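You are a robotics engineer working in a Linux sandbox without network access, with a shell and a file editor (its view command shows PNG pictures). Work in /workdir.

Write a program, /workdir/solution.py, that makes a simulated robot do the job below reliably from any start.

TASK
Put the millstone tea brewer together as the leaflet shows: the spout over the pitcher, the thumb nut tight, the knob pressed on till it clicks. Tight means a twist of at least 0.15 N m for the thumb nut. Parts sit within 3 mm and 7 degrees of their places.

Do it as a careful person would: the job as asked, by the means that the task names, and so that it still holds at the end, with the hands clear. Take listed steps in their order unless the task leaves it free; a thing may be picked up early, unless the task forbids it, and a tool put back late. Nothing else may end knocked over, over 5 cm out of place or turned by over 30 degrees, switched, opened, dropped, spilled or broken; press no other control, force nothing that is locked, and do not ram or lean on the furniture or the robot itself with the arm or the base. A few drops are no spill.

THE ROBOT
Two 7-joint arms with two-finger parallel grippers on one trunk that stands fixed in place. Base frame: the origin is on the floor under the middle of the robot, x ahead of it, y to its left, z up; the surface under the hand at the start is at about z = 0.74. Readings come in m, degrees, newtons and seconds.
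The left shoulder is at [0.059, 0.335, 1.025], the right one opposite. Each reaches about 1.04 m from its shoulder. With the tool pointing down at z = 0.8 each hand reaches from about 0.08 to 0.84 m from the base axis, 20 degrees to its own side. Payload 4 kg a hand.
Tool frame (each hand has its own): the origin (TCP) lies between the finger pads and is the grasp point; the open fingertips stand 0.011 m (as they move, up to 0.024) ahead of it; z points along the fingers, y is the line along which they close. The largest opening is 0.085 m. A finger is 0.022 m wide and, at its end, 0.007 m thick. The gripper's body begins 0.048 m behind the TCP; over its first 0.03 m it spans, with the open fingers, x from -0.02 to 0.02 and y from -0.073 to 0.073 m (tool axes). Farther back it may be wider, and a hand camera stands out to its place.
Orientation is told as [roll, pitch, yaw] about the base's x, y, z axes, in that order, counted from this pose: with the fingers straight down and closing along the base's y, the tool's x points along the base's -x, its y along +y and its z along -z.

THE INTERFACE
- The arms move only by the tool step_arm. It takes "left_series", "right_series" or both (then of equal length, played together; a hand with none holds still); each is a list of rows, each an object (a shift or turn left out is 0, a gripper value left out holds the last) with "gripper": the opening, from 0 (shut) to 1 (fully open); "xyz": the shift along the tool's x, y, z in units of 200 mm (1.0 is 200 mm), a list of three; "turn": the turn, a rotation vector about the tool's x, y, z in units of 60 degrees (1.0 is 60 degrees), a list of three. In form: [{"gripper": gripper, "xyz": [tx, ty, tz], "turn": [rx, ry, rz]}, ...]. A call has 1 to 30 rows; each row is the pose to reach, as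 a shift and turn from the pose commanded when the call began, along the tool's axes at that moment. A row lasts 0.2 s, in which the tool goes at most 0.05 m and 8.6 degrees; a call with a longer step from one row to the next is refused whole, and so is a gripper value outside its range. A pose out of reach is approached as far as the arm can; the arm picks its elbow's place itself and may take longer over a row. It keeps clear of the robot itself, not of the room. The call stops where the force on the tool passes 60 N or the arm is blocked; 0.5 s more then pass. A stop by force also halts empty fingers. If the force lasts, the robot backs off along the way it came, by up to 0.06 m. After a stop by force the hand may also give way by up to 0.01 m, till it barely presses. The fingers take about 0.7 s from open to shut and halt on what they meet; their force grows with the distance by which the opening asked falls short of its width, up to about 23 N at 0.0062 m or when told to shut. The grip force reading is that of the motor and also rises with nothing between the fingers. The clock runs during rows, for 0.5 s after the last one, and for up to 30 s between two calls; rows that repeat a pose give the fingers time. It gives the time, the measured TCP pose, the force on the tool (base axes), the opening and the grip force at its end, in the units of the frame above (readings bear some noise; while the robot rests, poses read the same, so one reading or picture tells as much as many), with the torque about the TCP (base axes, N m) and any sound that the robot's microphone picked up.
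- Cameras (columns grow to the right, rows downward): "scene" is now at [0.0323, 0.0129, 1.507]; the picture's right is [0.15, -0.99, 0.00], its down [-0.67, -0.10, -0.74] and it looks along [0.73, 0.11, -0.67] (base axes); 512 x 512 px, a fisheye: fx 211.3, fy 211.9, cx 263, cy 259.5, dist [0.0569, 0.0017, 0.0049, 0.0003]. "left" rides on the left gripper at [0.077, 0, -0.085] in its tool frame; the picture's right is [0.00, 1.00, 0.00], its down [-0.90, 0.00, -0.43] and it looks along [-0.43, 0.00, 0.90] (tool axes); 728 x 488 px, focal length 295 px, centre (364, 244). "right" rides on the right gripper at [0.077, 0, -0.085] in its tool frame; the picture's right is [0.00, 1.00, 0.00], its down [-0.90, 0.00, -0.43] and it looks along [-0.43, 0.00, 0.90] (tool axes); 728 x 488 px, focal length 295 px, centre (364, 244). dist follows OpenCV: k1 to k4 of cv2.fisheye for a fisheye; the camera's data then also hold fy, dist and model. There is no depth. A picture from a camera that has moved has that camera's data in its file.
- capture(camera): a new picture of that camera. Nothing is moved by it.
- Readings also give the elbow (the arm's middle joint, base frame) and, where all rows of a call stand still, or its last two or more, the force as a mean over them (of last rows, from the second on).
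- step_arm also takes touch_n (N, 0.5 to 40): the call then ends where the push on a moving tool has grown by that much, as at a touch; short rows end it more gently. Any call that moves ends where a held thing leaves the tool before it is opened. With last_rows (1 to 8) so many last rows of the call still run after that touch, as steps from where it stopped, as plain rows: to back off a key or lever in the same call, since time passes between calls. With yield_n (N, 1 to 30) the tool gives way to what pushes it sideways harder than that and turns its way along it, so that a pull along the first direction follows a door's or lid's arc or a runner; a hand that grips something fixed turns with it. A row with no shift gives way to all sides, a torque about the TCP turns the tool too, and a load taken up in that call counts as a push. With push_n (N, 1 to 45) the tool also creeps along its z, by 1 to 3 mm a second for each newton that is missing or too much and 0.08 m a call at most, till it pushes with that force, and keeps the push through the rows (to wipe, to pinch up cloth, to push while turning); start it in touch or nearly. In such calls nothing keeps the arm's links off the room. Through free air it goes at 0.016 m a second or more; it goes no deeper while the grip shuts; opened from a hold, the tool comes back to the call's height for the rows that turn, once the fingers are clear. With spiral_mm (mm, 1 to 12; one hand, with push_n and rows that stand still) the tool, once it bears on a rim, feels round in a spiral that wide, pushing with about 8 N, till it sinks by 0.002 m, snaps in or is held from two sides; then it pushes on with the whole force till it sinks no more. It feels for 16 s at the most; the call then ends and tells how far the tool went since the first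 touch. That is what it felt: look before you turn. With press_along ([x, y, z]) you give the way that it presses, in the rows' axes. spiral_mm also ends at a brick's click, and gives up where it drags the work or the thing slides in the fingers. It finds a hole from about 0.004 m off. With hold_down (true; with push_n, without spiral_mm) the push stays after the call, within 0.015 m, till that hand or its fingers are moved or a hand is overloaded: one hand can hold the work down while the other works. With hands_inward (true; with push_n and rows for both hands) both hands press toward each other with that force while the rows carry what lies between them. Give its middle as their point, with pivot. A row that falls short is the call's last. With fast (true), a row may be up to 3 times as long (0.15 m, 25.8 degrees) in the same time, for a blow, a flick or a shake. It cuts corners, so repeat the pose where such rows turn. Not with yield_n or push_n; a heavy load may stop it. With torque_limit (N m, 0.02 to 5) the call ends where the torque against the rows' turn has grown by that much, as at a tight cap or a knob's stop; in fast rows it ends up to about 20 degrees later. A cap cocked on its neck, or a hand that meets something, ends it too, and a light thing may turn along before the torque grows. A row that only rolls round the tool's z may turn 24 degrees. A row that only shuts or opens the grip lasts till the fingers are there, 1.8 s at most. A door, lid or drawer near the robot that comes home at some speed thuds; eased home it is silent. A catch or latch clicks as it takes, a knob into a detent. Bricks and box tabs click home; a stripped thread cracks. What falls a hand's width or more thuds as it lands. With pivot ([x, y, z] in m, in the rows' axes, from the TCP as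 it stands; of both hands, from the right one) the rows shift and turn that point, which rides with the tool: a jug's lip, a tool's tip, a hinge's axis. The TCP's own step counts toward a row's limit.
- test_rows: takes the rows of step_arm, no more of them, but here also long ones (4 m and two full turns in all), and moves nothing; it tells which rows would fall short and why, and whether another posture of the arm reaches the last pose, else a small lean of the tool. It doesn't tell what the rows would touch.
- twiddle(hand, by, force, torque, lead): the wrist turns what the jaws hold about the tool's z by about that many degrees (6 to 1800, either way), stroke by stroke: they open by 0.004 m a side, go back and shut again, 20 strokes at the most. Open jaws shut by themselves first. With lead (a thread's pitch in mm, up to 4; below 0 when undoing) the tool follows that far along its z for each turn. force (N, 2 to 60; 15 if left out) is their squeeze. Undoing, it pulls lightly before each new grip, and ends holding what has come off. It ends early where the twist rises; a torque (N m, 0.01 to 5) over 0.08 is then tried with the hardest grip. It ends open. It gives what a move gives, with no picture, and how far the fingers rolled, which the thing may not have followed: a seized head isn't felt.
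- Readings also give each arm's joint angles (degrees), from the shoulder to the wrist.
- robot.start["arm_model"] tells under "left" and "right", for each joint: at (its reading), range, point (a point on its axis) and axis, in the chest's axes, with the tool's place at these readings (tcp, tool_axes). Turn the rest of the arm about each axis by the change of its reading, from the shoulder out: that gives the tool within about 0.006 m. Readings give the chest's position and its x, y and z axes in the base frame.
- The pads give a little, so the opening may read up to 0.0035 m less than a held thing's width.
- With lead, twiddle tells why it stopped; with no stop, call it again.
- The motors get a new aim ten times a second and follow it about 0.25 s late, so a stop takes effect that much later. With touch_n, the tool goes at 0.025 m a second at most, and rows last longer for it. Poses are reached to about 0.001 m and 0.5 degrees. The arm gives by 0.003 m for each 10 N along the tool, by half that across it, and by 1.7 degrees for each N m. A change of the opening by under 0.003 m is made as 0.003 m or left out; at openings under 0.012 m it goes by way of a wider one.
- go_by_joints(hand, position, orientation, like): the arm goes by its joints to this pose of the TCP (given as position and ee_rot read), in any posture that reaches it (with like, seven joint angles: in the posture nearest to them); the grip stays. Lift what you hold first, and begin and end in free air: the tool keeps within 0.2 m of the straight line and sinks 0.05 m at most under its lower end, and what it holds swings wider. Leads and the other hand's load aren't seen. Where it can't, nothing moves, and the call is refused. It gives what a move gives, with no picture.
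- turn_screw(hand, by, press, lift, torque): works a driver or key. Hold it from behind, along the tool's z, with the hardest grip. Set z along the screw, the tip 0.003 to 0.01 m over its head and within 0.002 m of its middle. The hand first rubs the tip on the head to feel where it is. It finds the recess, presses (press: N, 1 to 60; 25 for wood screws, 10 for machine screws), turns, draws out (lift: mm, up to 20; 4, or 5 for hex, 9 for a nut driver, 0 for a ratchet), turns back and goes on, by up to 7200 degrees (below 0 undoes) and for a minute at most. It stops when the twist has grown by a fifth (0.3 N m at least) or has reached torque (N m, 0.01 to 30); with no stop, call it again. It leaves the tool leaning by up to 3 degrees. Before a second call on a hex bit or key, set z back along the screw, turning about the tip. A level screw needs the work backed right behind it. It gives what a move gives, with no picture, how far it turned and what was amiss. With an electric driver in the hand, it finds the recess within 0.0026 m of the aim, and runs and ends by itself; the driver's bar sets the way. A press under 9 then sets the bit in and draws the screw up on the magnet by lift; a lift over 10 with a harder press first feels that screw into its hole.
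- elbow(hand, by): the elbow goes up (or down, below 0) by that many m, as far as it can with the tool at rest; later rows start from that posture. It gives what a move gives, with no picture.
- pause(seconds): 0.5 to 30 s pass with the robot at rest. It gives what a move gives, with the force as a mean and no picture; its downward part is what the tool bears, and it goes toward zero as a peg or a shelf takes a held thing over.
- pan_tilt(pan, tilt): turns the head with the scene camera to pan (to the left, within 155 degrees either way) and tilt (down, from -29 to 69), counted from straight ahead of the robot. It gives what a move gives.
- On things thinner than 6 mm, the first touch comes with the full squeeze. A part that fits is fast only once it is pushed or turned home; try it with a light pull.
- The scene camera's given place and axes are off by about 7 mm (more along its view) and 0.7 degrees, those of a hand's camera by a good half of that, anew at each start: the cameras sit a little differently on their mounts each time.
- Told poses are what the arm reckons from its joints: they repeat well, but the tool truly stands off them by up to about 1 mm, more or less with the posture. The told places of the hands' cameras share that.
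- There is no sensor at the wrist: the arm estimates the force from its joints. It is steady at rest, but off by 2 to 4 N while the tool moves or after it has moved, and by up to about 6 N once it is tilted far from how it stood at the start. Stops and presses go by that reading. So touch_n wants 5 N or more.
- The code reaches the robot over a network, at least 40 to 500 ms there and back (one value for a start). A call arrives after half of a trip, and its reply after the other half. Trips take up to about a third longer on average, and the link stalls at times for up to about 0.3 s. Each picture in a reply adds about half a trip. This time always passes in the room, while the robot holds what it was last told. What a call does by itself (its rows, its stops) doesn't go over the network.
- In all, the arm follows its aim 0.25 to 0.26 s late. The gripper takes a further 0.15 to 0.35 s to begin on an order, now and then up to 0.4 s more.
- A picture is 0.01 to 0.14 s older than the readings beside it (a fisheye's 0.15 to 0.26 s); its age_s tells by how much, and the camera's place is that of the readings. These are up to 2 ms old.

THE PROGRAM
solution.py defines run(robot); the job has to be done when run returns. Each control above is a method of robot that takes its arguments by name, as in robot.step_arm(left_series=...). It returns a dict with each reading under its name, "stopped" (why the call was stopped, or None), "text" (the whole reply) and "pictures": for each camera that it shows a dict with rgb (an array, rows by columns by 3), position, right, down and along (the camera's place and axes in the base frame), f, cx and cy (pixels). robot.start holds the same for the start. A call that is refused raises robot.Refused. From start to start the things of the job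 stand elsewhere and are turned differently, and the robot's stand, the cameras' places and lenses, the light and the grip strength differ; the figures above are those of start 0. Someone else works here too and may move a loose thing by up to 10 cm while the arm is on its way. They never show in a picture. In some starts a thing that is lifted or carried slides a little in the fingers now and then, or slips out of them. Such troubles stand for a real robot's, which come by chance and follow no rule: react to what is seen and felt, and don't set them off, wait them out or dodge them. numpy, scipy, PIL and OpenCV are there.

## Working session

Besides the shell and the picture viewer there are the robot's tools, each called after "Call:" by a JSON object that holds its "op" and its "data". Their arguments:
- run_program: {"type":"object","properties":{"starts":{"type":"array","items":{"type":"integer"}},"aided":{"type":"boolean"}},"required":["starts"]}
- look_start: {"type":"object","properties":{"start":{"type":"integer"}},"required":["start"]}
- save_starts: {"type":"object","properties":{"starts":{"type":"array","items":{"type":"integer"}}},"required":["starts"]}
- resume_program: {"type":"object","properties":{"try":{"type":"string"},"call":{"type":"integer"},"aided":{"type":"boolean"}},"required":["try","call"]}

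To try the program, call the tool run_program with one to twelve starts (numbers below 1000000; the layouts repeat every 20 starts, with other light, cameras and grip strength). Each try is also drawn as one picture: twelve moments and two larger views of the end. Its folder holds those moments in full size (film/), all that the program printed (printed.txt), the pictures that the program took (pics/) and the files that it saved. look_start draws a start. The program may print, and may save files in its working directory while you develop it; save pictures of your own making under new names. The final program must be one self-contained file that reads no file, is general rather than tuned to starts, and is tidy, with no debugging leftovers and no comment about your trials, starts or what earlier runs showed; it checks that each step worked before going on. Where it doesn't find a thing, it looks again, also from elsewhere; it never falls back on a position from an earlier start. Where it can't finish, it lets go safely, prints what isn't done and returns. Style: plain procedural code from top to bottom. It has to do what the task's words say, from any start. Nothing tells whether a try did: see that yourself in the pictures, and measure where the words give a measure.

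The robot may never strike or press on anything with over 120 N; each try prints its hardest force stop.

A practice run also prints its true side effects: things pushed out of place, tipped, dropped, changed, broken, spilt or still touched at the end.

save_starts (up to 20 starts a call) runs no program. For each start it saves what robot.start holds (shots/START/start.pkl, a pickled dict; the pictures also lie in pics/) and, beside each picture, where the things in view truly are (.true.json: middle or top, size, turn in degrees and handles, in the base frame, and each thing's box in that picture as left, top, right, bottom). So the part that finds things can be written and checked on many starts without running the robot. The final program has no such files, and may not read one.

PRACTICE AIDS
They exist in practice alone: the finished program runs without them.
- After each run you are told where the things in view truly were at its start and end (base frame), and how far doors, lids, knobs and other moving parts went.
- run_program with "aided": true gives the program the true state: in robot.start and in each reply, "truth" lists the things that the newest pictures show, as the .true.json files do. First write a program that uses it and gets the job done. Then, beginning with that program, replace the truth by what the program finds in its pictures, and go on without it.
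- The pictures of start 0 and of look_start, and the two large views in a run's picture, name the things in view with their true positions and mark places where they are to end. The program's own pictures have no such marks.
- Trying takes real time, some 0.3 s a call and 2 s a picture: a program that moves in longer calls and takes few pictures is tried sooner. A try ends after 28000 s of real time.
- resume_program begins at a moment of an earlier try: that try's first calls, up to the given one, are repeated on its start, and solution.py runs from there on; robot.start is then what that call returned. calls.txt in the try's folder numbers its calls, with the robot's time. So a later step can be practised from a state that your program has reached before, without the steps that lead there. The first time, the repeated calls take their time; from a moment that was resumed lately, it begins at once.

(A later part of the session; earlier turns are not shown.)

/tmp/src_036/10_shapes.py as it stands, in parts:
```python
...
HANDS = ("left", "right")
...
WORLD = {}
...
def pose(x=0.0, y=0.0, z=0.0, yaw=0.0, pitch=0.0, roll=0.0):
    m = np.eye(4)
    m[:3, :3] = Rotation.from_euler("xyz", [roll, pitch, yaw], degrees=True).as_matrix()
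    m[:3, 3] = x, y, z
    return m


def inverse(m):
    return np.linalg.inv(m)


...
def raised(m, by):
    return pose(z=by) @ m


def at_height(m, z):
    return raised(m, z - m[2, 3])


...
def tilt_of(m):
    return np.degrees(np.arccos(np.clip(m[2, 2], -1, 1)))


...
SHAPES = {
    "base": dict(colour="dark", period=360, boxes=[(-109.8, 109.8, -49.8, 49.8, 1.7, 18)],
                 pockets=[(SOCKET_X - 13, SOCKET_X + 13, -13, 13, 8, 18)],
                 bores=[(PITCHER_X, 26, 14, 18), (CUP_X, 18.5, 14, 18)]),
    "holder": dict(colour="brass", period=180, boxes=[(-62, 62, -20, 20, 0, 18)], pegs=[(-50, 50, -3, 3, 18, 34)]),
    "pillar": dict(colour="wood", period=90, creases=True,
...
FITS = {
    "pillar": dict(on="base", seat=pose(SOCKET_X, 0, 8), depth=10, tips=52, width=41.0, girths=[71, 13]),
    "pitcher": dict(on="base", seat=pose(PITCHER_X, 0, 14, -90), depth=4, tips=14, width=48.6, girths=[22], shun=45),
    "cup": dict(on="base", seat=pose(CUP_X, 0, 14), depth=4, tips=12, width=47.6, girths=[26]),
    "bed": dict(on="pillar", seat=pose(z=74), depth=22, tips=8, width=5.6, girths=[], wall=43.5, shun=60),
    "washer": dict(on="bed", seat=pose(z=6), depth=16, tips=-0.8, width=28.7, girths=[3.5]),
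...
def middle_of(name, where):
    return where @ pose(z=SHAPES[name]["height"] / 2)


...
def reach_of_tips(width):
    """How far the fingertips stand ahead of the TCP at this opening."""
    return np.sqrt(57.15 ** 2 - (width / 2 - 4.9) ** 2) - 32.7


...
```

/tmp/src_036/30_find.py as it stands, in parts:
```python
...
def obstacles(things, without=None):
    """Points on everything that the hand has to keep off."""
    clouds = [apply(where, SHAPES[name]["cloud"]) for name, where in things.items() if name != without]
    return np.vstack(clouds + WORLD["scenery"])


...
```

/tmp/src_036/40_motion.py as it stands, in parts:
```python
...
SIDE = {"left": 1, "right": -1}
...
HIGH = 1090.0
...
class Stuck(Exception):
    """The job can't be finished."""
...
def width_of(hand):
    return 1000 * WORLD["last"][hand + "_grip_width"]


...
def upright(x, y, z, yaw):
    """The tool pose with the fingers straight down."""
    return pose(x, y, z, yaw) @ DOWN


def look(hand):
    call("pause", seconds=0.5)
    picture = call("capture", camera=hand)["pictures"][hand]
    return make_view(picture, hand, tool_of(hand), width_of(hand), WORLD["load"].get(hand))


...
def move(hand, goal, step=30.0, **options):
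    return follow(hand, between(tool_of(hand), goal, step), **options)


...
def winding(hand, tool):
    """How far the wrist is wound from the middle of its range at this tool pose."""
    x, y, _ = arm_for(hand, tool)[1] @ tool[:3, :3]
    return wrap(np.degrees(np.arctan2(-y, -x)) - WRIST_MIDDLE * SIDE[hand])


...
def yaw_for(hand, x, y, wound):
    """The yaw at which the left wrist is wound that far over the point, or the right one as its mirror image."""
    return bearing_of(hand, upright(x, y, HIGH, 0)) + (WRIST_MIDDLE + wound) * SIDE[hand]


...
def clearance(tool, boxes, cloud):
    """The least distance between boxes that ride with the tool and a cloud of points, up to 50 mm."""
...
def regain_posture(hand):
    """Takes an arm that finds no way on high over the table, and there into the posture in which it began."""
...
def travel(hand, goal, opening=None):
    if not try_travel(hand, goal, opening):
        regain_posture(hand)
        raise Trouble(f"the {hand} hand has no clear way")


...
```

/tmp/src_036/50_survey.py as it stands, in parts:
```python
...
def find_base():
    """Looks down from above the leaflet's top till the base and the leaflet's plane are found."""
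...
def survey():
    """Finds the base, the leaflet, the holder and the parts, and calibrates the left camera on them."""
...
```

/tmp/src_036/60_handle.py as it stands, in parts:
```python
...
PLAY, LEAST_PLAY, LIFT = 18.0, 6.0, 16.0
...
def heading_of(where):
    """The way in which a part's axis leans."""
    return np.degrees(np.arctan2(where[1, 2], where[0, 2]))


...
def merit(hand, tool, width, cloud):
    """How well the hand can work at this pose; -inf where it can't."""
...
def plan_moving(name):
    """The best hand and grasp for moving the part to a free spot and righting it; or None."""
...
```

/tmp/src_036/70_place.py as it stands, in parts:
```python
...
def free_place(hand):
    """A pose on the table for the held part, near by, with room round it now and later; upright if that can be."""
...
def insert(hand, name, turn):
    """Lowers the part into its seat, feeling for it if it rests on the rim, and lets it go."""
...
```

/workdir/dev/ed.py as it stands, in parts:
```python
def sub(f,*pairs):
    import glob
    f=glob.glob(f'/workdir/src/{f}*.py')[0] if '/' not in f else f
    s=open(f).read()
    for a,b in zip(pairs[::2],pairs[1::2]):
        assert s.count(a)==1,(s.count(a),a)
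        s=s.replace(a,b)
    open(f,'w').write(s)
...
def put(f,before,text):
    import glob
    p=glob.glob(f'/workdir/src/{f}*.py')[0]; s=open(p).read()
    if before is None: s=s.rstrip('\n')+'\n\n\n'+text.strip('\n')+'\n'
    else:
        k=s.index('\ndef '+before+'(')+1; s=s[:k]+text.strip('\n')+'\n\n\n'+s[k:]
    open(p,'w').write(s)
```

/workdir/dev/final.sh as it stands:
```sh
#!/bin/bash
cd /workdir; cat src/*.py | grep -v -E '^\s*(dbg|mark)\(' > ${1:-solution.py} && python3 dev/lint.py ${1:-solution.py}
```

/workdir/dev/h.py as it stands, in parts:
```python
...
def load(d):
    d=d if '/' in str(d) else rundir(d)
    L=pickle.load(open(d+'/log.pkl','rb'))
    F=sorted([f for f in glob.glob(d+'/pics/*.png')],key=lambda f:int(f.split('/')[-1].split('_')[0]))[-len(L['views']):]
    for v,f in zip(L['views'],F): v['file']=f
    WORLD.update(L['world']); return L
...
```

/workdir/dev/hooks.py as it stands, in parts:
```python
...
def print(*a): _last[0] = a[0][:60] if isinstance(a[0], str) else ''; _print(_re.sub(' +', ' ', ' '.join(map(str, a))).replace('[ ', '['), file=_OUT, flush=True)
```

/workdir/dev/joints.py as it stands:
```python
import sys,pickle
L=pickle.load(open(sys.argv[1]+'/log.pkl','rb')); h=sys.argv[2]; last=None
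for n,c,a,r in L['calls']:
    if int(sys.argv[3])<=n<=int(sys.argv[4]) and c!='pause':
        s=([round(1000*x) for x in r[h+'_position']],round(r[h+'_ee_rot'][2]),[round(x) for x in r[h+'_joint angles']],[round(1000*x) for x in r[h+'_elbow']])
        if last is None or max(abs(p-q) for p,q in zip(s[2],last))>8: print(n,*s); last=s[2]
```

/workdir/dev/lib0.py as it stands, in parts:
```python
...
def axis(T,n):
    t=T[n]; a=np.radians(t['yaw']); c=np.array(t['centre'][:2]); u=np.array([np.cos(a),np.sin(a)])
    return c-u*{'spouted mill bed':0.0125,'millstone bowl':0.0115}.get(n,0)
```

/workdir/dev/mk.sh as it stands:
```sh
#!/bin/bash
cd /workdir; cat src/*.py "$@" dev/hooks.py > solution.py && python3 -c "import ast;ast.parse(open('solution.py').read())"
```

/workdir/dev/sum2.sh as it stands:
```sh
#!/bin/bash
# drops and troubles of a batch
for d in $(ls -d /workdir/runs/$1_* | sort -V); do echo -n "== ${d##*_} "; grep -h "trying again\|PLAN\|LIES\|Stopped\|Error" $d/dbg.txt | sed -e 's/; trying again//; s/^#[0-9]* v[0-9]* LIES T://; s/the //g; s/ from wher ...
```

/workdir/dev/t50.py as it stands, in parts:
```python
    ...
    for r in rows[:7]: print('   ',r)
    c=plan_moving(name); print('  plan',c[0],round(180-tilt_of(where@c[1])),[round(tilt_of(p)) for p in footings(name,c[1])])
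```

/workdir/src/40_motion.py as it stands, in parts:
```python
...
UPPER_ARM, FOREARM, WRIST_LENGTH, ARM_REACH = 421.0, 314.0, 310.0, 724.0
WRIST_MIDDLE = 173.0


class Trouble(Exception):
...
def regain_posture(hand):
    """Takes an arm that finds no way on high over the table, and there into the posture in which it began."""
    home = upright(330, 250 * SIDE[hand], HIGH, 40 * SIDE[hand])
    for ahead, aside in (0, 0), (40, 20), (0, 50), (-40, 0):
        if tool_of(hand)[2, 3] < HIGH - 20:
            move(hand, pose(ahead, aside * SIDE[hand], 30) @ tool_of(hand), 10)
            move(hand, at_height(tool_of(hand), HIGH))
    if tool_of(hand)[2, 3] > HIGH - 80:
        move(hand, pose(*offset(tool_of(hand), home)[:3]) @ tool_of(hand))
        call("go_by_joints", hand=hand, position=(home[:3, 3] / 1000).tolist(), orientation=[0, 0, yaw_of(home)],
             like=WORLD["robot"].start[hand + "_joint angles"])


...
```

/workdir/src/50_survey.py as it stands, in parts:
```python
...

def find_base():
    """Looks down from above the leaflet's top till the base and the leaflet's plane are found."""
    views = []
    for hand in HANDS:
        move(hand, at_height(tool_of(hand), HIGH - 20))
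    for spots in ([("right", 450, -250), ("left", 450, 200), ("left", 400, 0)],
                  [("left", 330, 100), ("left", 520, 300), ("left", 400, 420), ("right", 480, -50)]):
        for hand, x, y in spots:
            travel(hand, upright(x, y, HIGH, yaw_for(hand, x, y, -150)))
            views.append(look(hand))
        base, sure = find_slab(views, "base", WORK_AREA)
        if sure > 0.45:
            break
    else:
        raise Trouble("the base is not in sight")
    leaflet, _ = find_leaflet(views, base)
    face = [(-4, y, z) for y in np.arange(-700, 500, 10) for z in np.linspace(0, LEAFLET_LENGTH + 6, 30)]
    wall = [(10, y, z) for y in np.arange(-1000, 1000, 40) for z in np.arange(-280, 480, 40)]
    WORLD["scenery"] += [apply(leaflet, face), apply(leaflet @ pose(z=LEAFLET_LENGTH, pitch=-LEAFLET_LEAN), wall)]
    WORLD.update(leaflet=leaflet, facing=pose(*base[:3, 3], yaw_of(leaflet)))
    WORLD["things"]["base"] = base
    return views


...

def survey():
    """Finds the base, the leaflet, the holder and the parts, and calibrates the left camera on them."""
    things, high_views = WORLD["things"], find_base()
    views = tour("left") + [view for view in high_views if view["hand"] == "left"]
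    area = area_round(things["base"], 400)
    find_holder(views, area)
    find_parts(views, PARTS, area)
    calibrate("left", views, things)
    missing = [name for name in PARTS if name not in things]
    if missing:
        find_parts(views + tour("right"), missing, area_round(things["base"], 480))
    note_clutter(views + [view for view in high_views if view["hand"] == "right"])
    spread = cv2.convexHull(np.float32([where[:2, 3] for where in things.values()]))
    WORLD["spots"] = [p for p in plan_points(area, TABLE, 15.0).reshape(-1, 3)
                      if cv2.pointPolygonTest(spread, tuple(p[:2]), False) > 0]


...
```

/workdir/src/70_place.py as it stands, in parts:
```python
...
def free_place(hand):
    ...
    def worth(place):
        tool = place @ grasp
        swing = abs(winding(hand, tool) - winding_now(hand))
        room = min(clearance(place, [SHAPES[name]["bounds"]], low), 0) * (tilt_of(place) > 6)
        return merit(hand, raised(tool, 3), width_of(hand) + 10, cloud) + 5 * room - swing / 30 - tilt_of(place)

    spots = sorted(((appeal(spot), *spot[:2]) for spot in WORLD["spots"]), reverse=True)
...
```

View /workdir/runs/036_start81/film/09_855s.png

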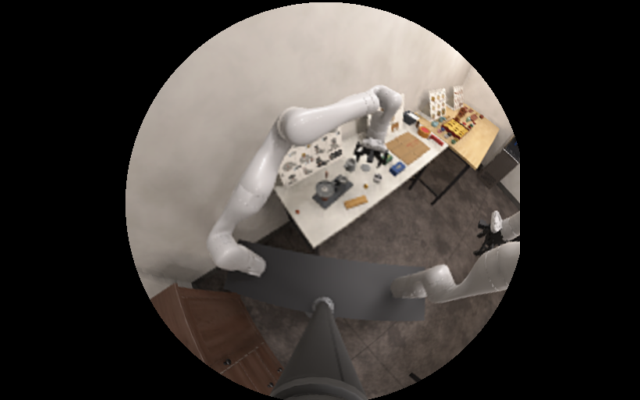

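```bash
cd /workdir; cat > /tmp/e1.py <<'E'
import sys; sys.path.insert(0,'dev')
from ed import *
sub('40','WRIST_MIDDLE = 173.0\n','WRIST_MIDDLE = 173.0\nELBOW_UP_POSTURE = [-10, 20, -30, 85, 10, 80, 115]\n',
 '''and there into the posture in which it began."""
    home = upright(330, 250 * SIDE[hand], HIGH, 40 * SIDE[hand])''','''and there into its usual posture."""
    home = upright(400, 230 * SIDE[hand], HIGH, 40 * SIDE[hand])''',
 'like=WORLD["robot"].start[hand + "_joint angles"])','like=ELBOW_UP_POSTURE)')
put('50','find_base','''
def raise_hands():
    """Lifts both hands above the leaflet's top, and turns a shoulder round that works over backwards."""
    for hand in HANDS:
        move(hand, at_height(tool_of(hand), HIGH - 20))
        if WORLD["last"][hand + "_joint angles"][1] < 0:
            regain_posture(hand)
''')
sub('50','''    views = []
    for hand in HANDS:
        move(hand, at_height(tool_of(hand), HIGH - 20))
    for spots''','''    views = []
    for spots''',
'''            travel(hand, upright(x, y, HIGH, yaw_for(hand, x, y, -150)))
            views.append(look(hand))
''','''            travel(hand, upright(x, y, HIGH, yaw_for(hand, x, y, -150)))
            views.append(look(hand))
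''',
'''    WORLD["things"]["base"] = base
    return views''','''    WORLD["things"] = {"base": base}
    return views''',
'''    things, high_views = WORLD["things"], find_base()''','''    high_views, things = find_base(), WORLD["things"]''')
put('50','is_gone','''
def take_stock():
    """Keeps at the survey till it works."""
    for _ in range(3):
        try:
            return survey()
        except Trouble as trouble:
            print(f"{trouble}; looking again")
    raise Stuck("the things on the table could not be made out")
''')
sub('70','''        survey()
''','''        raise_hands()
        take_stock()
''',
'''        room = min(clearance(place, [SHAPES[name]["bounds"]], low), 0) * (tilt_of(place) > 6)
        return merit(hand, raised(tool, 3), width_of(hand) + 10, cloud) + 5 * room - swing / 30 - tilt_of(place)
''','''        score = merit(hand, raised(tool, 3), width_of(hand) + 10, cloud) - swing / 30 - tilt_of(place)
        if score > -np.inf and tilt_of(place) > 6:
            score += 5 * min(clearance(place, [SHAPES[name]["bounds"]], low), 0) + ease_of_righting(name, place, cloud)
        return score
''')
put('60','plan_moving','''
def ease_of_righting(name, where, cloud):
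    """How well a hand could take a part lying so, with the fingers leaning halfway over to its axis."""
    width, middle = FITS[name]["width"], pose(*middle_of(name, where)[:3, 3], heading_of(where))
    tools = [middle @ pose(pitch=40) @ upright(0, 0, reach_of_tips(width) - 4, yaw) for yaw in (0, 180)]
    return max(-30, *(merit(hand, tool, width + LEAST_PLAY, cloud) for hand, tool in product(HANDS, tools))) / 2 - 20
''')
E
python3 /tmp/e1.py; cat > dev/t51.py <<'E'
exec(open('/workdir/dev/h.py').read())
L=load('runs/036_start81')
for vi in (110,122,134,152):
    s=L['views'][vi]; WORLD['things']=dict(s['things']); WORLD['done']=s['done']; WORLD['tried']=[]; WORLD['load']={}
    name='nut'
    for k in range(3):
        w=WORLD['things'][name]
        hand,g=plan_moving(name); tool=w@g
        WORLD['things'].pop(name); WORLD['load']={hand:dict(name=name,grip=inverse(g))}
        tool_of=lambda h:tool; width_of=lambda h:FITS[name]['width']; winding_now=lambda h:winding(h,tool)
        t1=time.time(); p=free_place(hand); WORLD['load']={}
        print(vi,k,hand,'lean',round(180-tilt_of(tool)),'->',p[:3,3].round(),'tilt',round(tilt_of(p)),'head',round(heading_of(p)),'lean',round(180-tilt_of(p@g)),round(time.time()-t1), ease_of_righting(name,p,obstacles(WORLD['things'])))
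        if tilt_of(p)<5: break
        WORLD['things'][name]=pose(*p[:2,3],752.9,heading_of(p),90)
E
python3 dev/t51.py
```

```text
110 0 left lean 33 -> [327. 111. 753.] tilt 85 head 61 lean 38 3 0.25
110 1 left lean 33 -> [ 615. -109.  743.] tilt 0 head 0 lean 57 5 -35.0
122 0 left lean 11 -> [326. 111. 753.] tilt 85 head 56 lean 16 5 0.25
122 1 left lean 33 -> [ 615. -109.  743.] tilt 0 head 0 lean 57 5 -35.0
134 0 left lean 11 -> [326. 111. 753.] tilt 85 head 53 lean 16 6 0.25
134 1 left lean 33 -> [ 615. -109.  743.] tilt 0 head 0 lean 57 5 -35.0
152 0 left lean 11 -> [ 570. -117.  753.] tilt 85 head -89 lean 16 6 -5.3022956888704655
152 1 right lean 33 -> [300. 101. 743.] tilt 0 head 0 lean 57 6 -35.0
```

```bash
cd /workdir; sed -i 's| for hand, tool in product(HANDS, tools))) / 2 - 20| for hand, tool in product(HANDS, tools))) / 2|' src/60*; sed -n '/^def seat_of/,$p' src/30*; sed -n '1,/^FITS/p' src/10*; grep -n "cup" runs/036_start42/dbg.txt | cut -c1-200; cat runs/036_start42/printed.txt
```

```text
def seat_of(name, things=None):
    """Where a part belongs. The base sets which way the parts face; the handle goes where the bowl's lug is."""
    things, on = things or WORLD["things"], FITS[name]["on"]
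    return pose(*things[on][:3, 3], yaw_of(things["bowl" if name == "handle" else "base"])) @ FITS[name]["seat"]


def misfit(views, name):
    """How a part truly sits, as a step from its seat; None if it isn't seen there."""
    things, period, seat = WORLD["things"], SHAPES[name]["period"], seat_of(name)
    heights = {3, 6, FITS[name]["depth"], FITS[name].get("proud", 0)}
    guesses = turns_within(seat, 12.5 * bool(period), 2.5) + [raised(seat, z) for z in heights]
    found = best_fit(views, name, guesses, (5, 5, 3, 3, 3, 5 if period else 0.01), things, reaches=(4, 2.5, 1.5))
    askew = best_fit(views, name, [search(views, name, [seat], cube_grid(9, 3), things), found], LOOSE, things,
                     reaches=(6, 4, 2.5, 1.5))
    dbg('askew', offset(found, askew), exactness(views, name, found, things), exactness(views, name, askew, things))
    if exactness(views, name, askew, things) > exactness(views, name, found, things) + 0.15:
        found = askew
    found = with_lip_found(views, name, found)
    dbg('inspect', name, offset(seat, found), support(views, name, found, things), te(name, found))
    return (seat, offset(seat, found)) if support(views, name, found, things) > 0.4 else (seat, None)


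def is_seated(miss, proud=0.0, leeway=1.0):
    if miss is None:
        return False
    x, y, z, roll, pitch, yaw = miss / leeway
    return np.hypot(x, y) < 2.7 and -2.7 < z < proud + 2.7 and np.hypot(roll, pitch) < 4.5 and abs(yaw) < 5.5
"""Puts the millstone tea brewer together, in the order of its leaflet.

Every part is found by fitting its shape to the edges in the hand cameras' pictures.
Lengths are in mm, angles in degrees, poses are 4 x 4 matrices in the robot's base frame.
"""
from itertools import islice, product, takewhile

import cv2
import numpy as np
from scipy.spatial.transform import Rotation

TABLE = 740.0
HANDS = ("left", "right")

# What the program knows: the robot, its last readings, each camera's correction,
# where the things are, and which parts have been put in place.
WORLD = {}


# ---------------------------------------------------------------- poses

def pose(x=0.0, y=0.0, z=0.0, yaw=0.0, pitch=0.0, roll=0.0):
    m = np.eye(4)
    m[:3, :3] = Rotation.from_euler("xyz", [roll, pitch, yaw], degrees=True).as_matrix()
    m[:3, 3] = x, y, z
    return m


def inverse(m):
    return np.linalg.inv(m)


def apply(m, points):
    return np.asarray(points, float) @ m[:3, :3].T + m[:3, 3]


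def nudged(m, step):
    """The pose shifted by step[:3] and turned about its own origin by the rotation vector step[3:]."""
    out = m.copy()
    out[:3, :3] = Rotation.from_rotvec(step[3:], degrees=True).as_matrix() @ m[:3, :3]
    out[:3, 3] += step[:3]
    return out


def offset(a, b):
    """The step that nudges pose a onto pose b."""
    turn = Rotation.from_matrix(b[:3, :3] @ a[:3, :3].T).as_rotvec(degrees=True)
    return np.r_[b[:3, 3] - a[:3, 3], turn]


def raised(m, by):
    return pose(z=by) @ m


def at_height(m, z):
    return raised(m, z - m[2, 3])


def yaw_of(m):
    return np.degrees(np.arctan2(-m[0, 1], m[1, 1]))


def tilt_of(m):
    return np.degrees(np.arccos(np.clip(m[2, 2], -1, 1)))


def apart(a, b):
    return np.linalg.norm(a[:2, 3] - b[:2, 3])


def wrap(angle, period=360.0):
    return (angle + period / 2) % period - period / 2


def unit(v):
    return v / np.maximum(np.linalg.norm(v, axis=-1, keepdims=True), 1e-9)


# ---------------------------------------------------------------- the parts' shapes

# A shape stands on z = 0. It is a profile (r, z) turned about z, plus boxes (x0, x1, y0, y1, z0, z1),
# less pockets (boxes) and bores (x, r, z0, z1). "period" is the turn after which it looks the same.
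SOCKET_X, PITCHER_X, CUP_X, LUG_X = -64.0, 16.0, 80.0, 44.0
SHAPES = {
    "base": dict(colour="dark", period=360, boxes=[(-109.8, 109.8, -49.8, 49.8, 1.7, 18)],
                 pockets=[(SOCKET_X - 13, SOCKET_X + 13, -13, 13, 8, 18)],
                 bores=[(PITCHER_X, 26, 14, 18), (CUP_X, 18.5, 14, 18)]),
    "holder": dict(colour="brass", period=180, boxes=[(-62, 62, -20, 20, 0, 18)], pegs=[(-50, 50, -3, 3, 18, 34)]),
    "pillar": dict(colour="wood", period=90, creases=True,
                   profile=[(0, 10), (21, 10), (21, 15), (17, 22), (18.7, 41), (17.1, 62), (21, 68),
                            (21, 74), (2.9, 74), (2.9, 94.8), (1.9, 96), (0, 96)],
                   boxes=[(-12, 12, -12, 12, 0, 11), (-8, 8, -8, 8, 74, 78.5)]),
    "pitcher": dict(colour="dark", period=360, lip=True,
                    profile=[(0, 0), (22, 0), (24, 2), (25.2, 9), (25.4, 20), (24.4, 35), (23.9, 42), (24.7, 48),
                             (22, 48), (22, 4), (0, 4)]),
    "cup": dict(colour="white", period=0,
                profile=[(0, 0), (12.5, 0), (13, 2), (17, 4), (20.7, 9), (22, 15), (22, 21), (24, 26.3),
                         (22.8, 28), (20.5, 27), (19, 20), (18, 11), (11, 5), (0, 5)]),
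    "bed": dict(colour="grey", period=360,
                profile=[(0, 0), (44.5, 0.6), (45.5, 4), (45.4, 20), (41.9, 19.6), (41.5, 6.2), (0, 6.2)],
                boxes=[(43, 69.6, -8.8, 8.8, 3, 6), (43, 67.8, -8.8, -6.2, 5, 13), (43, 67.8, 6.2, 8.8, 5, 13)],
                pockets=[(-8.3, 8.3, -8.3, 8.3, 0, 6.2), (40, 46, -6, 6, 6, 20.1), (40, 46, -8, 8, 13.1, 20.1)]),
    "washer": dict(colour="white", period=0, ends_alike=True,
                   profile=[(3.4, 0), (14.4, 0), (14.5, 4.3), (3.4, 5.1)]),
    "nut": dict(colour="brass", period=0, ends_alike=True,
                profile=[(3.2, 0), (12.9, 0.8), (12.9, 12.9), (3.2, 13.2)]),
    "bowl": dict(colour="grey", period=360,
                 profile=[(0, 22), (16, 22), (16, 0), (30, 0.4), (29.8, 61.6), (25.3, 62), (24, 60.3), (24, 27),
                          (0, 27)],
                 boxes=[(27, 53, -8, 8, 39, 53.7)], bores=[(LUG_X, 3.8, 39, 53.7)]),
    "basket": dict(colour="grey", period=0,
                   profile=[(0, 0), (22, 0), (23, 2.5), (23, 28.3), (28.3, 28.3), (28.1, 37.1), (21, 37), (21, 2),
                            (0, 2)]),
    "lid": dict(colour="grey", period=0,
                profile=[(0, 0), (19.5, 0), (19.5, 7.5), (29, 7.5), (29, 15.2), (3, 16.5), (2.9, 24), (0, 24)]),
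    "handle": dict(colour="wood", period=0,
                   profile=[(0, 0), (3.2, 0.4), (3.3, 13.7), (6.7, 13.7), (6.7, 17), (5.9, 20.5), (7.4, 43), (7, 50),
                            (4.2, 53.3), (0, 53.3)]),
    "knob": dict(colour="wood", period=0,
                 profile=[(0, 9), (3.3, 9), (3.3, 0), (7.7, 0), (7.7, 6), (10, 11.5), (9.9, 15.7), (6.9, 20),
                          (0, 20)]),
}
LIP_RADIUS, LIP_SPREAD = 23.4, 28.0
RASTER = 8

# For each part: what it goes on, its seat there, how deep it enters, how high on it the fingertips go,
# and its width between the pads. "girths" are the heights at which leaning fingers can take it, "wall" is
# the radius of a wall that it is taken by, "shun" the angle that the pads keep from its lip, spout or lug,
# "proud" how high it rests before it is screwed or pressed home, and "short" how high it is let go where a push
# would rock the brewer.
FITS = {
1:#0 v-1 DROPS {np.str_('lid'): np.int64(3), np.str_('bowl'): np.int64(14), np.str_('cup'): np.int64(11)}
25:#148 v30 MARK cup 214.5
26:#156 v32 relocate cup [608.4 111.1 740.1 2.1 0. ] 0.88 [0.6 0.4 -0. ] TE [-0.4 -0.1 -0.1] t0 y-0
27:#163 v33 grip cup 47.4 [0.3 -0.4 0.3 -0.2 0.2 0.1] [0.3 -0.1 -0.4 -0.2 -0.4 -0. ] 0.46 [608.4 111.1 773.3 22.1 180. ]
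28:#166 v33 DROPPED cup [519.9 192.7 828.4 63.9 0.3]
29:#167 v33 LIES T:cup [540 170 746] y161 t58
30:the cup slipped from the fingers; trying again
32:#186 v37 inspect cup [-0.8 -0.4 -0.6 0.1 0.6 0. ] 0.17 TE [26.9 36.8 9.6] t58 y-0
33:#202 v41 fallen cup [531.3 177.5 769.9 32.5 58.2] 0.56 0.49
34:#210 v43 relocate cup [531.5 177.6 769.9 32.4 58.2] 0.86 [0.2 0.1 -0.1] TE [-0.5 0.1 -0.3] t58 y-0
35:#216 v44 grip cup 46.7 [-0.5 -0.2 0.1 -0.3 -0.1 0.2] [-0.2 -0.2 -1. -0.1 -2.1 0. ] 0.36 [551.4 160.5 794. 139.4 158. ]
36:#223 v45 check cup 46.7 [-2.6 0.3 -0.5 0.1 -5.9 -0. ] 5.06 0.23 0.33 TE [-0. 0.3 -0.5] t1 y0
38:#243 v49 inspect cup [-0. 0.1 -0.7 1.1 0.1 -0. ] 0.12 TE [-47.8 -152.5 -13.3] t0 y-0
39:#259 v53 fallen cup [466.3 -19.9 740. 41.1 0.6] 0.59 0.42
40:#267 v55 relocate cup [467. -19.5 739.9 38.6 0. ] 0.81 [0.5 0.2 -0. ] TE [-1. 0.5 0.1] t0 y-0
41:#273 v56 grip cup 47.7 [-1.5 -0.4 0.5 -0.2 -0.1 0.4] [-0. -0. -0.7 -0.2 -0.9 -0. ] 0.41 [467. -19.5 773.2 138.6 180. ]
42:#282 v58 check cup 47.7 [0.3 0.4 0.3 -0.1 0.7 0. ] 1.36 0.37 0.51 TE [-1.3 -0.1 -0.1] t0 y0
45:#288 v59 check cup 47.7 [0. 0.3 0.1 -0.1 0.6 0. ] 1.18 0.44 0.53 TE [-0.9 0.5 -0. ] t0 y-0
47:#296 v61 inspect cup [-0.5 -0.2 0.6 0.2 0.2 -0. ] 0.89 TE [-0.6 -0.3 -0.6] t0 y-0
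48:#296 v61 relocate cup [513.6 133.4 754.2 -86. 0. ] 0.89 [0.1 0. 0. ] TE [-0.6 -0.4 -0.2] t0 y0
178:#818 v169 inspect cup [-2.5 -1.6 1.2 -0.9 -0. -0. ] 0.93 TE [0.5 -0.2 -1.2] t0 y0
real 2453 cpu 442 done 11 The brewer is put together. JUDGE cup [-1.6 -2.2  0. ] y0 t0
```

```bash
cd /workdir; cat > /tmp/k.py <<'E'
import glob,re,numpy as np
R={}
for d in sorted(glob.glob('runs/03[2-6]_*/dbg.txt')):
    t=open(d).read()
    if 'put together' not in t: continue
    for n in "cup pitcher bed bowl lid handle knob".split():
        m=re.findall(r'inspect %s \[([^\]]*)\] ([\d.]+)'%n,t)[-1]
        v=np.array(m[0].split(),float); R.setdefault(n,[]).append([np.hypot(*v[:2]),abs(v[2]),np.hypot(*v[3:5]),abs(v[5]),-float(m[1])])
for n,v in R.items():
    v=np.sort(np.array(v),0); print(n,len(v),'top3 xy',v[-3:,0].round(1),'z',v[-3:,1],'tilt',v[-3:,2].round(1),'yaw',v[-3:,3],'sup',-v[-3:,4])
E
python3 /tmp/k.py
```

```text
cup 28 top3 xy [2.4 2.7 3. ] z [1.  1.2 1.2] tilt [1.4 1.4 1.6] yaw [0. 0. 0.] sup [0.9  0.9  0.69]
pitcher 28 top3 xy [2.1 2.2 2.4] z [2.3 2.6 2.6] tilt [3.5 3.6 3.8] yaw [6.5 7.  7.6] sup [0.59 0.58 0.57]
bed 28 top3 xy [1.7 1.9 2.1] z [1.6 1.9 2. ] tilt [1.6 1.7 1.8] yaw [1.6 2.1 2.3] sup [0.69 0.69 0.68]
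bowl 28 top3 xy [1.7 2.  2.4] z [2.3 2.6 2.6] tilt [0.7 0.7 0.8] yaw [1.9 2.  2.2] sup [0.7  0.69 0.65]
lid 28 top3 xy [2.7 2.8 3.1] z [0.6 0.8 0.9] tilt [0.8 1.1 1.7] yaw [0. 0. 0.] sup [0.72 0.71 0.69]
handle 28 top3 xy [1.3 1.3 1.7] z [0.7 0.8 0.8] tilt [0.9 0.9 0.9] yaw [0. 0. 0.] sup [0.67 0.67 0.66]
knob 28 top3 xy [1.2 1.6 2.3] z [0.7 1.1 1.2] tilt [1.3 1.4 1.6] yaw [0. 0. 0.] sup [0.72 0.71 0.71]
```

```bash
cd /workdir; dev/final.sh /tmp/final_037.py; dev/mk.sh; cp -r src /tmp/src_037
```

```text
unused set()
2018 lines
```

Call:
{"op": "run_program", "data": {"starts": [47,70]}}

```text
start 47: the program ran to its end; ended at 912 s after 535 calls; force stops 0; side effects: none; picture: runs/037_start47/film.png
truly, at the start (base frame, m): brewer base middle [0.404, 0.218, 0.749], turned -88.0 degrees; brewer pillar middle [0.503, 0.251, 0.788], turned 43.0 degrees; brewer pitcher middle [0.426, 0.401, 0.764], turned -149.0 degrees; brewer cup middle [0.466, 0.048, 0.754], turned 101.0 degrees; spouted mill bed middle [0.291, 0.409, 0.75], turned 90.0 degrees; nylon washer middle [0.299, 0.308, 0.768], turned 93.0 degrees; millstone bowl middle [0.477, -0.05, 0.771], turned 74.0 degrees; crank handle middle [0.296, 0.173, 0.766], turned 86.0 degrees; infuser basket middle [0.288, 0.111, 0.758], turned -27.0 degrees; millstone lid middle [0.389, 0.022, 0.752], turned 0.0 degrees; thumb nut middle [0.279, 0.026, 0.746], turned 48.0 degrees; lid knob middle [0.331, -0.009, 0.75], turned 0.0 degrees; boxed caddy middle [0.485, -0.22, 0.76], turned -86.0 degrees; oolong packet middle [0.385, -0.22, 0.757], turned -86.0 degrees; brewer leaflet middle [0.626, 0.17, 0.886], turned -91.0 degrees; boxed cup pair middle [0.285, -0.22, 0.759], turned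 -90.0 degrees
truly, at the end (base frame, m): brewer base middle [0.404, 0.218, 0.749], turned -88.0 degrees; brewer pitcher middle [0.405, 0.202, 0.778], turned -179.0 degrees; brewer cup middle [0.406, 0.138, 0.768], turned 106.0 degrees; spouted mill bed middle [0.404, 0.269, 0.832], turned -87.0 degrees; millstone bowl middle [0.402, 0.293, 0.859], turned 92.0 degrees; crank handle middle [0.401, 0.326, 0.894], turned 119.0 degrees; millstone lid middle [0.403, 0.282, 0.904], turned 28.0 degrees; lid knob middle [0.403, 0.282, 0.918], turned 41.0 degrees; shipping carton back bottom flap middle [0.301, -0.565, 0.751], turned to 0.0 degrees (shut 90.0, open 0.0); shipping carton back wall middle [0.385, -0.565, 0.751], turned to 178.0 degrees (shut 90.0, open 0.0); shipping carton front bottom flap middle [0.301, -0.425, 0.742], turned to 0.0 degrees (shut 90.0, open 0.0); shipping carton left bottom flap middle [0.305, -0.395, 0.748], turned to 0.0 degrees (shut 90.0, open 0.0); red tape gun middle [0.379, -0.79, 0.769], turned 0.0 degrees; shipping carton back top flap middle [0.469, -0.565, 0.751], turned to 0.0 degrees (shut 90.0, open 0.0); shipping carton middle [0.385, -0.425, 0.742], turned -90.0 degrees; shipping carton left wall middle [0.385, -0.395, 0.748], turned to 2.0 degrees (shut 90.0, open 0.0)
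truly, parts that move: shipping carton back bottom flap turns from 90 (shut) to 0 (open) degrees: 0 at the start, 0 to 0 on the way, 0 at the end; shipping carton back wall turns from 90 (shut) to 0 (open) degrees: 178 at the start, 178 to 178 on the way, 178 at the end; shipping carton front bottom flap turns from 90 (shut) to 0 (open) degrees: 0 at the start, 0 to 0 on the way, 0 at the end; shipping carton left bottom flap turns from 90 (shut) to 0 (open) degrees: 0 at the start, 0 to 0 on the way, 0 at the end; shipping carton back top flap turns from 90 (shut) to 0 (open) degrees: 0 at the start, 0 to 0 on the way, 0 at the end; shipping carton left wall turns from 90 (shut) to 0 (open) degrees: 2 at the start, 2 to 2 on the way, 2 at the end
real 1086 cpu 75 done 11 The brewer is put together.

start 70: the program ran to its end; ended at 997 s after 594 calls; force stops 0; side effects: none; picture: runs/037_start70/film.png
truly, at the start (base frame, m): brewer base middle [0.554, 0.023, 0.749], turned -84.0 degrees; brewer pillar middle [0.661, 0.075, 0.788], turned 135.0 degrees; brewer pitcher middle [0.654, 0.265, 0.764], turned -134.0 degrees; brewer cup middle [0.636, -0.139, 0.754], turned 95.0 degrees; spouted mill bed middle [0.479, 0.235, 0.75], turned 77.0 degrees; nylon washer middle [0.44, 0.107, 0.768], turned 93.0 degrees; millstone bowl middle [0.553, -0.233, 0.771], turned 18.0 degrees; crank handle middle [0.652, -0.053, 0.766], turned -51.0 degrees; infuser basket middle [0.424, -0.064, 0.758], turned 68.0 degrees; millstone lid middle [0.452, -0.238, 0.752], turned -19.0 degrees; thumb nut middle [0.633, 0.199, 0.746], turned -110.0 degrees; lid knob middle [0.585, 0.199, 0.75], turned -1.0 degrees; boxed cup pair middle [0.435, -0.37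, 0.759], turned -90.0 degrees; parts holder middle [0.442, 0.065, 0.757], turned -87.0 degrees; oolong packet middle [0.535, -0.37, 0.757], turned -86.0 degrees; boxed caddy middle [0.635, -0.37, 0.76], turned -86.0 degrees
truly, at the end (base frame, m): brewer base middle [0.554, 0.023, 0.749], turned -84.0 degrees; brewer pillar middle [0.547, 0.087, 0.796], turned -172.0 degrees; brewer pitcher middle [0.556, 0.007, 0.778], turned -171.0 degrees; brewer cup middle [0.564, -0.057, 0.768], turned 102.0 degrees; spouted mill bed middle [0.549, 0.075, 0.832], turned -82.0 degrees; millstone bowl middle [0.547, 0.098, 0.859], turned 96.0 degrees; crank handle middle [0.544, 0.13, 0.894], turned -35.0 degrees; infuser basket middle [0.548, 0.086, 0.88], turned 86.0 degrees; millstone lid middle [0.549, 0.085, 0.904], turned 13.0 degrees; lid knob middle [0.549, 0.085, 0.918], turned -65.0 degrees; shipping carton front bottom flap middle [0.451, -0.575, 0.742], turned to 0.0 degrees (shut 90.0, open 0.0); shipping carton left bottom flap middle [0.455, -0.545, 0.748], turned to 0.0 degrees (shut 90.0, open 0.0); shipping carton back bottom flap middle [0.451, -0.715, 0.751], turned to 0.0 degrees (shut 90.0, open 0.0); boxed cup pair middle [0.435, -0.37, 0.759], turned -90.0 degrees; shipping carton middle [0.535, -0.575, 0.742], turned -90.0 degrees; shipping carton left wall middle [0.535, -0.545, 0.748], turned to 2.0 degrees (shut 90.0, open 0.0)
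truly, parts that move: shipping carton front bottom flap turns from 90 (shut) to 0 (open) degrees: 0 at the start, 0 to 0 on the way, 0 at the end; shipping carton left bottom flap turns from 90 (shut) to 0 (open) degrees: 0 at the start, 0 to 0 on the way, 0 at the end; shipping carton back bottom flap turns from 90 (shut) to 0 (open) degrees: 0 at the start, 0 to 0 on the way, 0 at the end; shipping carton left wall turns from 90 (shut) to 0 (open) degrees: 2 at the start, 2 to 2 on the way, 2 at the end; shipping carton left top flap turns from 90 (shut) to 0 (open) degrees: 0 at the start, 0 to 0 on the way, 0 at the end; shipping carton back wall turns from 90 (shut) to 0 (open) degrees: 178 at the start, 178 to 178 on the way, 178 at the end
real 1196 cpu 100 done 11 The brewer is put together.
```

```bash
cd /workdir; head -3 runs/037_start47/dbg.txt; python3 dev/joints.py runs/037_start47 left 0 16; grep -v "askew\|TEST" runs/037_start70/dbg.txt | sed -n '/MARK nut/,$p' | cut -c1-170 | grep -v twiddle; dev/sum2.sh 037
```

```text
#44 v8 MARK pillar 62.6
#53 v10 relocate pillar [503. 251.1 740. 45.9 0. ] 0.68 [0.5 -0. 1.4] 
#59 v11 grip pillar 40.7 [-0.4 0.2 0.7 -0.1 0.1 0.7] [-0.6 0.1 0.9 -0.1 -0. 1. ] 0.59 [503. 251.1 814.3 45.9 180. ]
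1 [433, 328, 1070] 0 [123, -42, 76, 94, 41, 96, 134] [222, 557, 1341]
4 [400, 230, 1090] 0 [134, -35, 77, 94, 34, 94, 123] [231, 493, 1373]
5 [400, 230, 1090] 40 [-12, 8, -33, 91, 5, 82, 119] [113, 348, 1442]
14 [450, 200, 1090] 4 [-12, 18, -42, 82, 12, 85, 146] [182, 362, 1426]
#283 v58 MARK nut 382.7
#291 v60 relocate nut [633.5 200. 740. -0.3 0. ] 0.87 [0. 1.3 -0. ] 
#297 v61 grip nut 25.5 [-0.8 -0.2 0.4 -0.4 -0.2 0. ] [-0.6 -0. 0.7 0. -0.4 -0. ] 0.66 [633.5 200. 765.9 139.7 180. ]
#306 v63 check nut 25.5 [-0.2 0. 0. 0.1 -0.1 -0. ] 0.34 0.64 0.67 
#306 v63 relocate washer [548. 87. 828. -83.8 0. ] 0.87 [-0.1 -0.2 0. ] 
#310 v63 down [-0.3 0.5 -0.4 -0. -0. 0.3]
#312 v64 check nut 25.5 [-0.2 0.2 0.1 0.1 -0.5 0. ] 0.61 0.58 0.65 
#320 v66 inspect nut [-0.2 0.7 5.7 0.3 -0.3 0. ] 0.86 
#320 v66 relocate nut [547.8 87.7 838.7 -83.8 0. ] 0.86 [-0. -0.1 -0. ] 
#328 v68 relocate nut [547.6 87.5 838.7 -83.8 0. ] 0.87 [-0.2 -0.2 0. ] 
#348 v70 inspect nut [-0.4 0.3 -0.2 -0.1 0.1 -0. ] 0.85 
#348 v70 relocate nut [547.6 87.2 833. -83.8 0. ] 0.85 [0. -0.1 -0. ] 
#348 v70 MARK bowl 660.4
#358 v72 relocate bowl [542.5 -236.8 740.3 18.1 0. ] 0.73 [-0.2 0. -0. ] 
#364 v73 grip bowl 59.6 [-0.2 0.5 -0.2 -0.1 0. 0.3] [0.1 0.1 0.6 -0.1 0.4 -0.7] 0.42 [542.5 -236.8 795.1 158.1 180. ]
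#373 v75 check bowl 59.6 [-1.1 0.4 -0. -0.3 -0.6 0.1] 2.15 0.3 0.46 
#373 v75 relocate nut [547.9 86. 833. -83.8 0. ] 0.83 [0.3 -1.2 0. ] 
#377 v75 down [0.6 0.4 0.2 -0.1 -0.2 0.1]
#379 v76 check bowl 59.6 [-0.5 0. -0.2 0.2 -0.4 -0.4] 1.62 0.35 0.43 
#387 v78 inspect bowl [0.9 -0.1 0.4 -0.4 0. 0.5] 0.75 
#387 v78 relocate bowl [548.9 86.3 828.1 96.7 0. ] 0.76 [-0. 0.3 -0. ] 
#387 v78 MARK basket 710.8
#397 v80 relocate basket [424.9 -64. 739.9 -1.9 0. ] 0.75 [-0.1 1. -0. ] 
#403 v81 grip basket 56.2 [-0.4 0.3 0.3 -0.4 -0.1 0.3] [-0.2 -0.1 0.5 0. 0.1 0. ] 0.48 [424.9 -64. 788.8 128.1 180. ]
#412 v83 check basket 56.2 [0.2 -0.3 -0.1 0.1 0.1 -0. ] 0.75 0.51 0.55 
#412 v83 relocate bowl [548.5 87.3 828.1 96.8 0. ] 0.8 [-0.3 1.1 0.2] 
#416 v83 down [0.9 0.6 0.1 0. -0.1 -0.3]
#418 v84 check basket 56.2 [0.1 -0.1 -0.2 0.1 0.2 -0. ] 0.52 0.44 0.46 
#426 v86 inspect basket [0.7 -0. 1.3 -0.2 -0.4 -0. ] 0.79 
#426 v86 relocate basket [549. 87.4 862. -83.8 0. ] 0.78 [-0.3 0.1 -0. ] 
#426 v86 MARK lid 762.2
#434 v88 relocate lid [452.4 -237.3 740. 3.8 0. ] 0.66 [0.1 0.9 0. ] 
#440 v89 grip lid 57.7 [0.1 -0.1 0. -0.2 0. -0.1] [-0.3 0. 0.4 -0.1 -0. 0. ] 0.63 [452.4 -237.3 767.8 113.8 180. ]
#449 v91 check lid 57.7 [-0.5 -0. -0. -0.2 -0.2 -0. ] 1.16 0.41 0.61 
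#449 v91 relocate basket [548.9 87.2 862.1 -83.8 0. ] 0.81 [-0.1 -0.2 -0. ] 
#453 v91 down [0.5 -0.9 -0.2 0.2 -0.2 -0.1]
#455 v92 check lid 57.7 [-0.2 0.1 -0.1 -0.1 0.1 -0. ] 0.61 0.47 0.51 
#463 v94 inspect lid [-0.3 -1.2 -0.3 -0.6 0.2 -0. ] 0.7 
#463 v94 relocate lid [548.6 86.1 891.9 -83.8 0. ] 0.68 [0.1 0.1 -0. ] 
#463 v94 MARK handle 806.6
#473 v96 relocate handle [652.7 -53.7 740.1 6.1 0. ] 0.79 [-0. -0.1 -0. ] 
#479 v97 grip handle 14.4 [-0.1 0. 0.2 -0.1 -0. 0.2] [-0.8 -0.1 0.9 0.4 -0.3 0. ] 0.55 [652.7 -53.7 796.5 -43.9 180. ]
#484 v98 check handle 14.4 [-0.2 -0.1 0.2 0.2 0.3 -0. ] 0.64 0.55 0.61 
#499 v100 relocate handle [545.3 -150.2 739.6 -0. 0. ] 0.77 [0.6 1.3 -0. ] 
#505 v101 grip handle 14.4 [0.6 0.3 0.6 -0.1 0.2 -0. ] [-0.2 0.2 0.4 -0.6 0.2 0. ] 0.66 [545.3 -150.2 796. 70. 180. ]
#514 v103 check handle 14.4 [0.3 -0.1 -0.6 -0.1 -0.2 0. ] 0.54 0.56 0.57 
#514 v103 relocate bowl [548.3 87.4 828. 96.6 0. ] 0.77 [-0.3 0.1 -0.2] 
#518 v103 down [0.4 0.1 0.4 0. -0.3 0. ]
#520 v104 SLIDE? [-4.6 0.1 3.9 -0.1 -0.8 0. ] 0.42 0.44
#520 v104 check handle 14.4 [-0.4 -0. 0.6 -0.1 0.5 -0. ] 0.84 0.37 0.44 
#528 v106 inspect handle [0.2 -1.2 0.1 -0.9 0.9 -0. ] 0.73 
#528 v106 relocate handle [544.1 130.6 868. 96.6 0. ] 0.71 [0.7 0.7 -0. ] 
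#528 v106 MARK knob 905.8
#536 v108 relocate knob [585. 200.2 740.1 -0.4 0. ] 0.8 [-0.5 1.3 -0. ] 
#542 v109 grip knob 19.6 [0.8 -0.1 0.5 0.4 -0.1 -0.3] [0.9 0. -1.1 -0. -0. 0. ] 0.57 [585. 200.2 770.3 -150.4 180. ]
#551 v111 check knob 19.6 [-0.1 -0.3 -0. -0.1 0.3 0. ] 1.09 0.44 0.59 
#551 v111 relocate lid [548.7 86. 892. -83.8 0. ] 0.66 [0.1 -0.1 -0. ] 
#555 v111 down [-0.2 -0.2 0.1 -0.1 0.2 -0.1]
#557 v112 check knob 19.6 [0.3 -0.3 -0.3 -0.1 0.5 -0. ] 0.91 0.44 0.54 
#565 v114 inspect knob [0.4 -0.4 2. -0.3 -0.6 0. ] 0.81 
#565 v114 relocate knob [548.7 85.8 909.2 -83.8 0. ] 0.81 [-0.4 0.2 -0. ] 
 #569 step_arm {'touch_n': 24} [0.5495, 0.0855, 0.9519] [-1.8, 2.3, 14.7] [-0.13, -0.1, 0.03] 0.0 heard: snap
#576 v116 inspect knob [0.4 -0.4 1.9 0.1 -0.4 0. ] 0.76 
#576 v116 relocate knob [548.7 85.8 908. -83.8 0. ] 0.75 [-0.4 0.3 -0. ] 
#592 v120 inspect cup [-0. -0.2 -0. -1.2 -0. -0. ] 0.92 
#592 v120 inspect pitcher [0.1 1.6 -1.4 1.8 -1.1 1.7] 0.72 
#592 v120 inspect bed [-0.1 -0.6 1. 1. 1.2 1.1] 0.71 
#592 v120 inspect bowl [0.8 1.5 -0.1 0.7 -0.9 -0.7] 0.76 
#592 v120 inspect lid [-0.1 -1.4 -0.5 0.2 -0.2 0. ] 0.79 
#592 v120 inspect handle [1.2 -0.3 -0.6 -0.3 -0.6 0. ] 0.76 
#592 v120 inspect knob [-0. -0.4 -0.2 -0.8 -0.2 0. ] 0.8 
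The brewer is put together.
== start47 
== start70 
```

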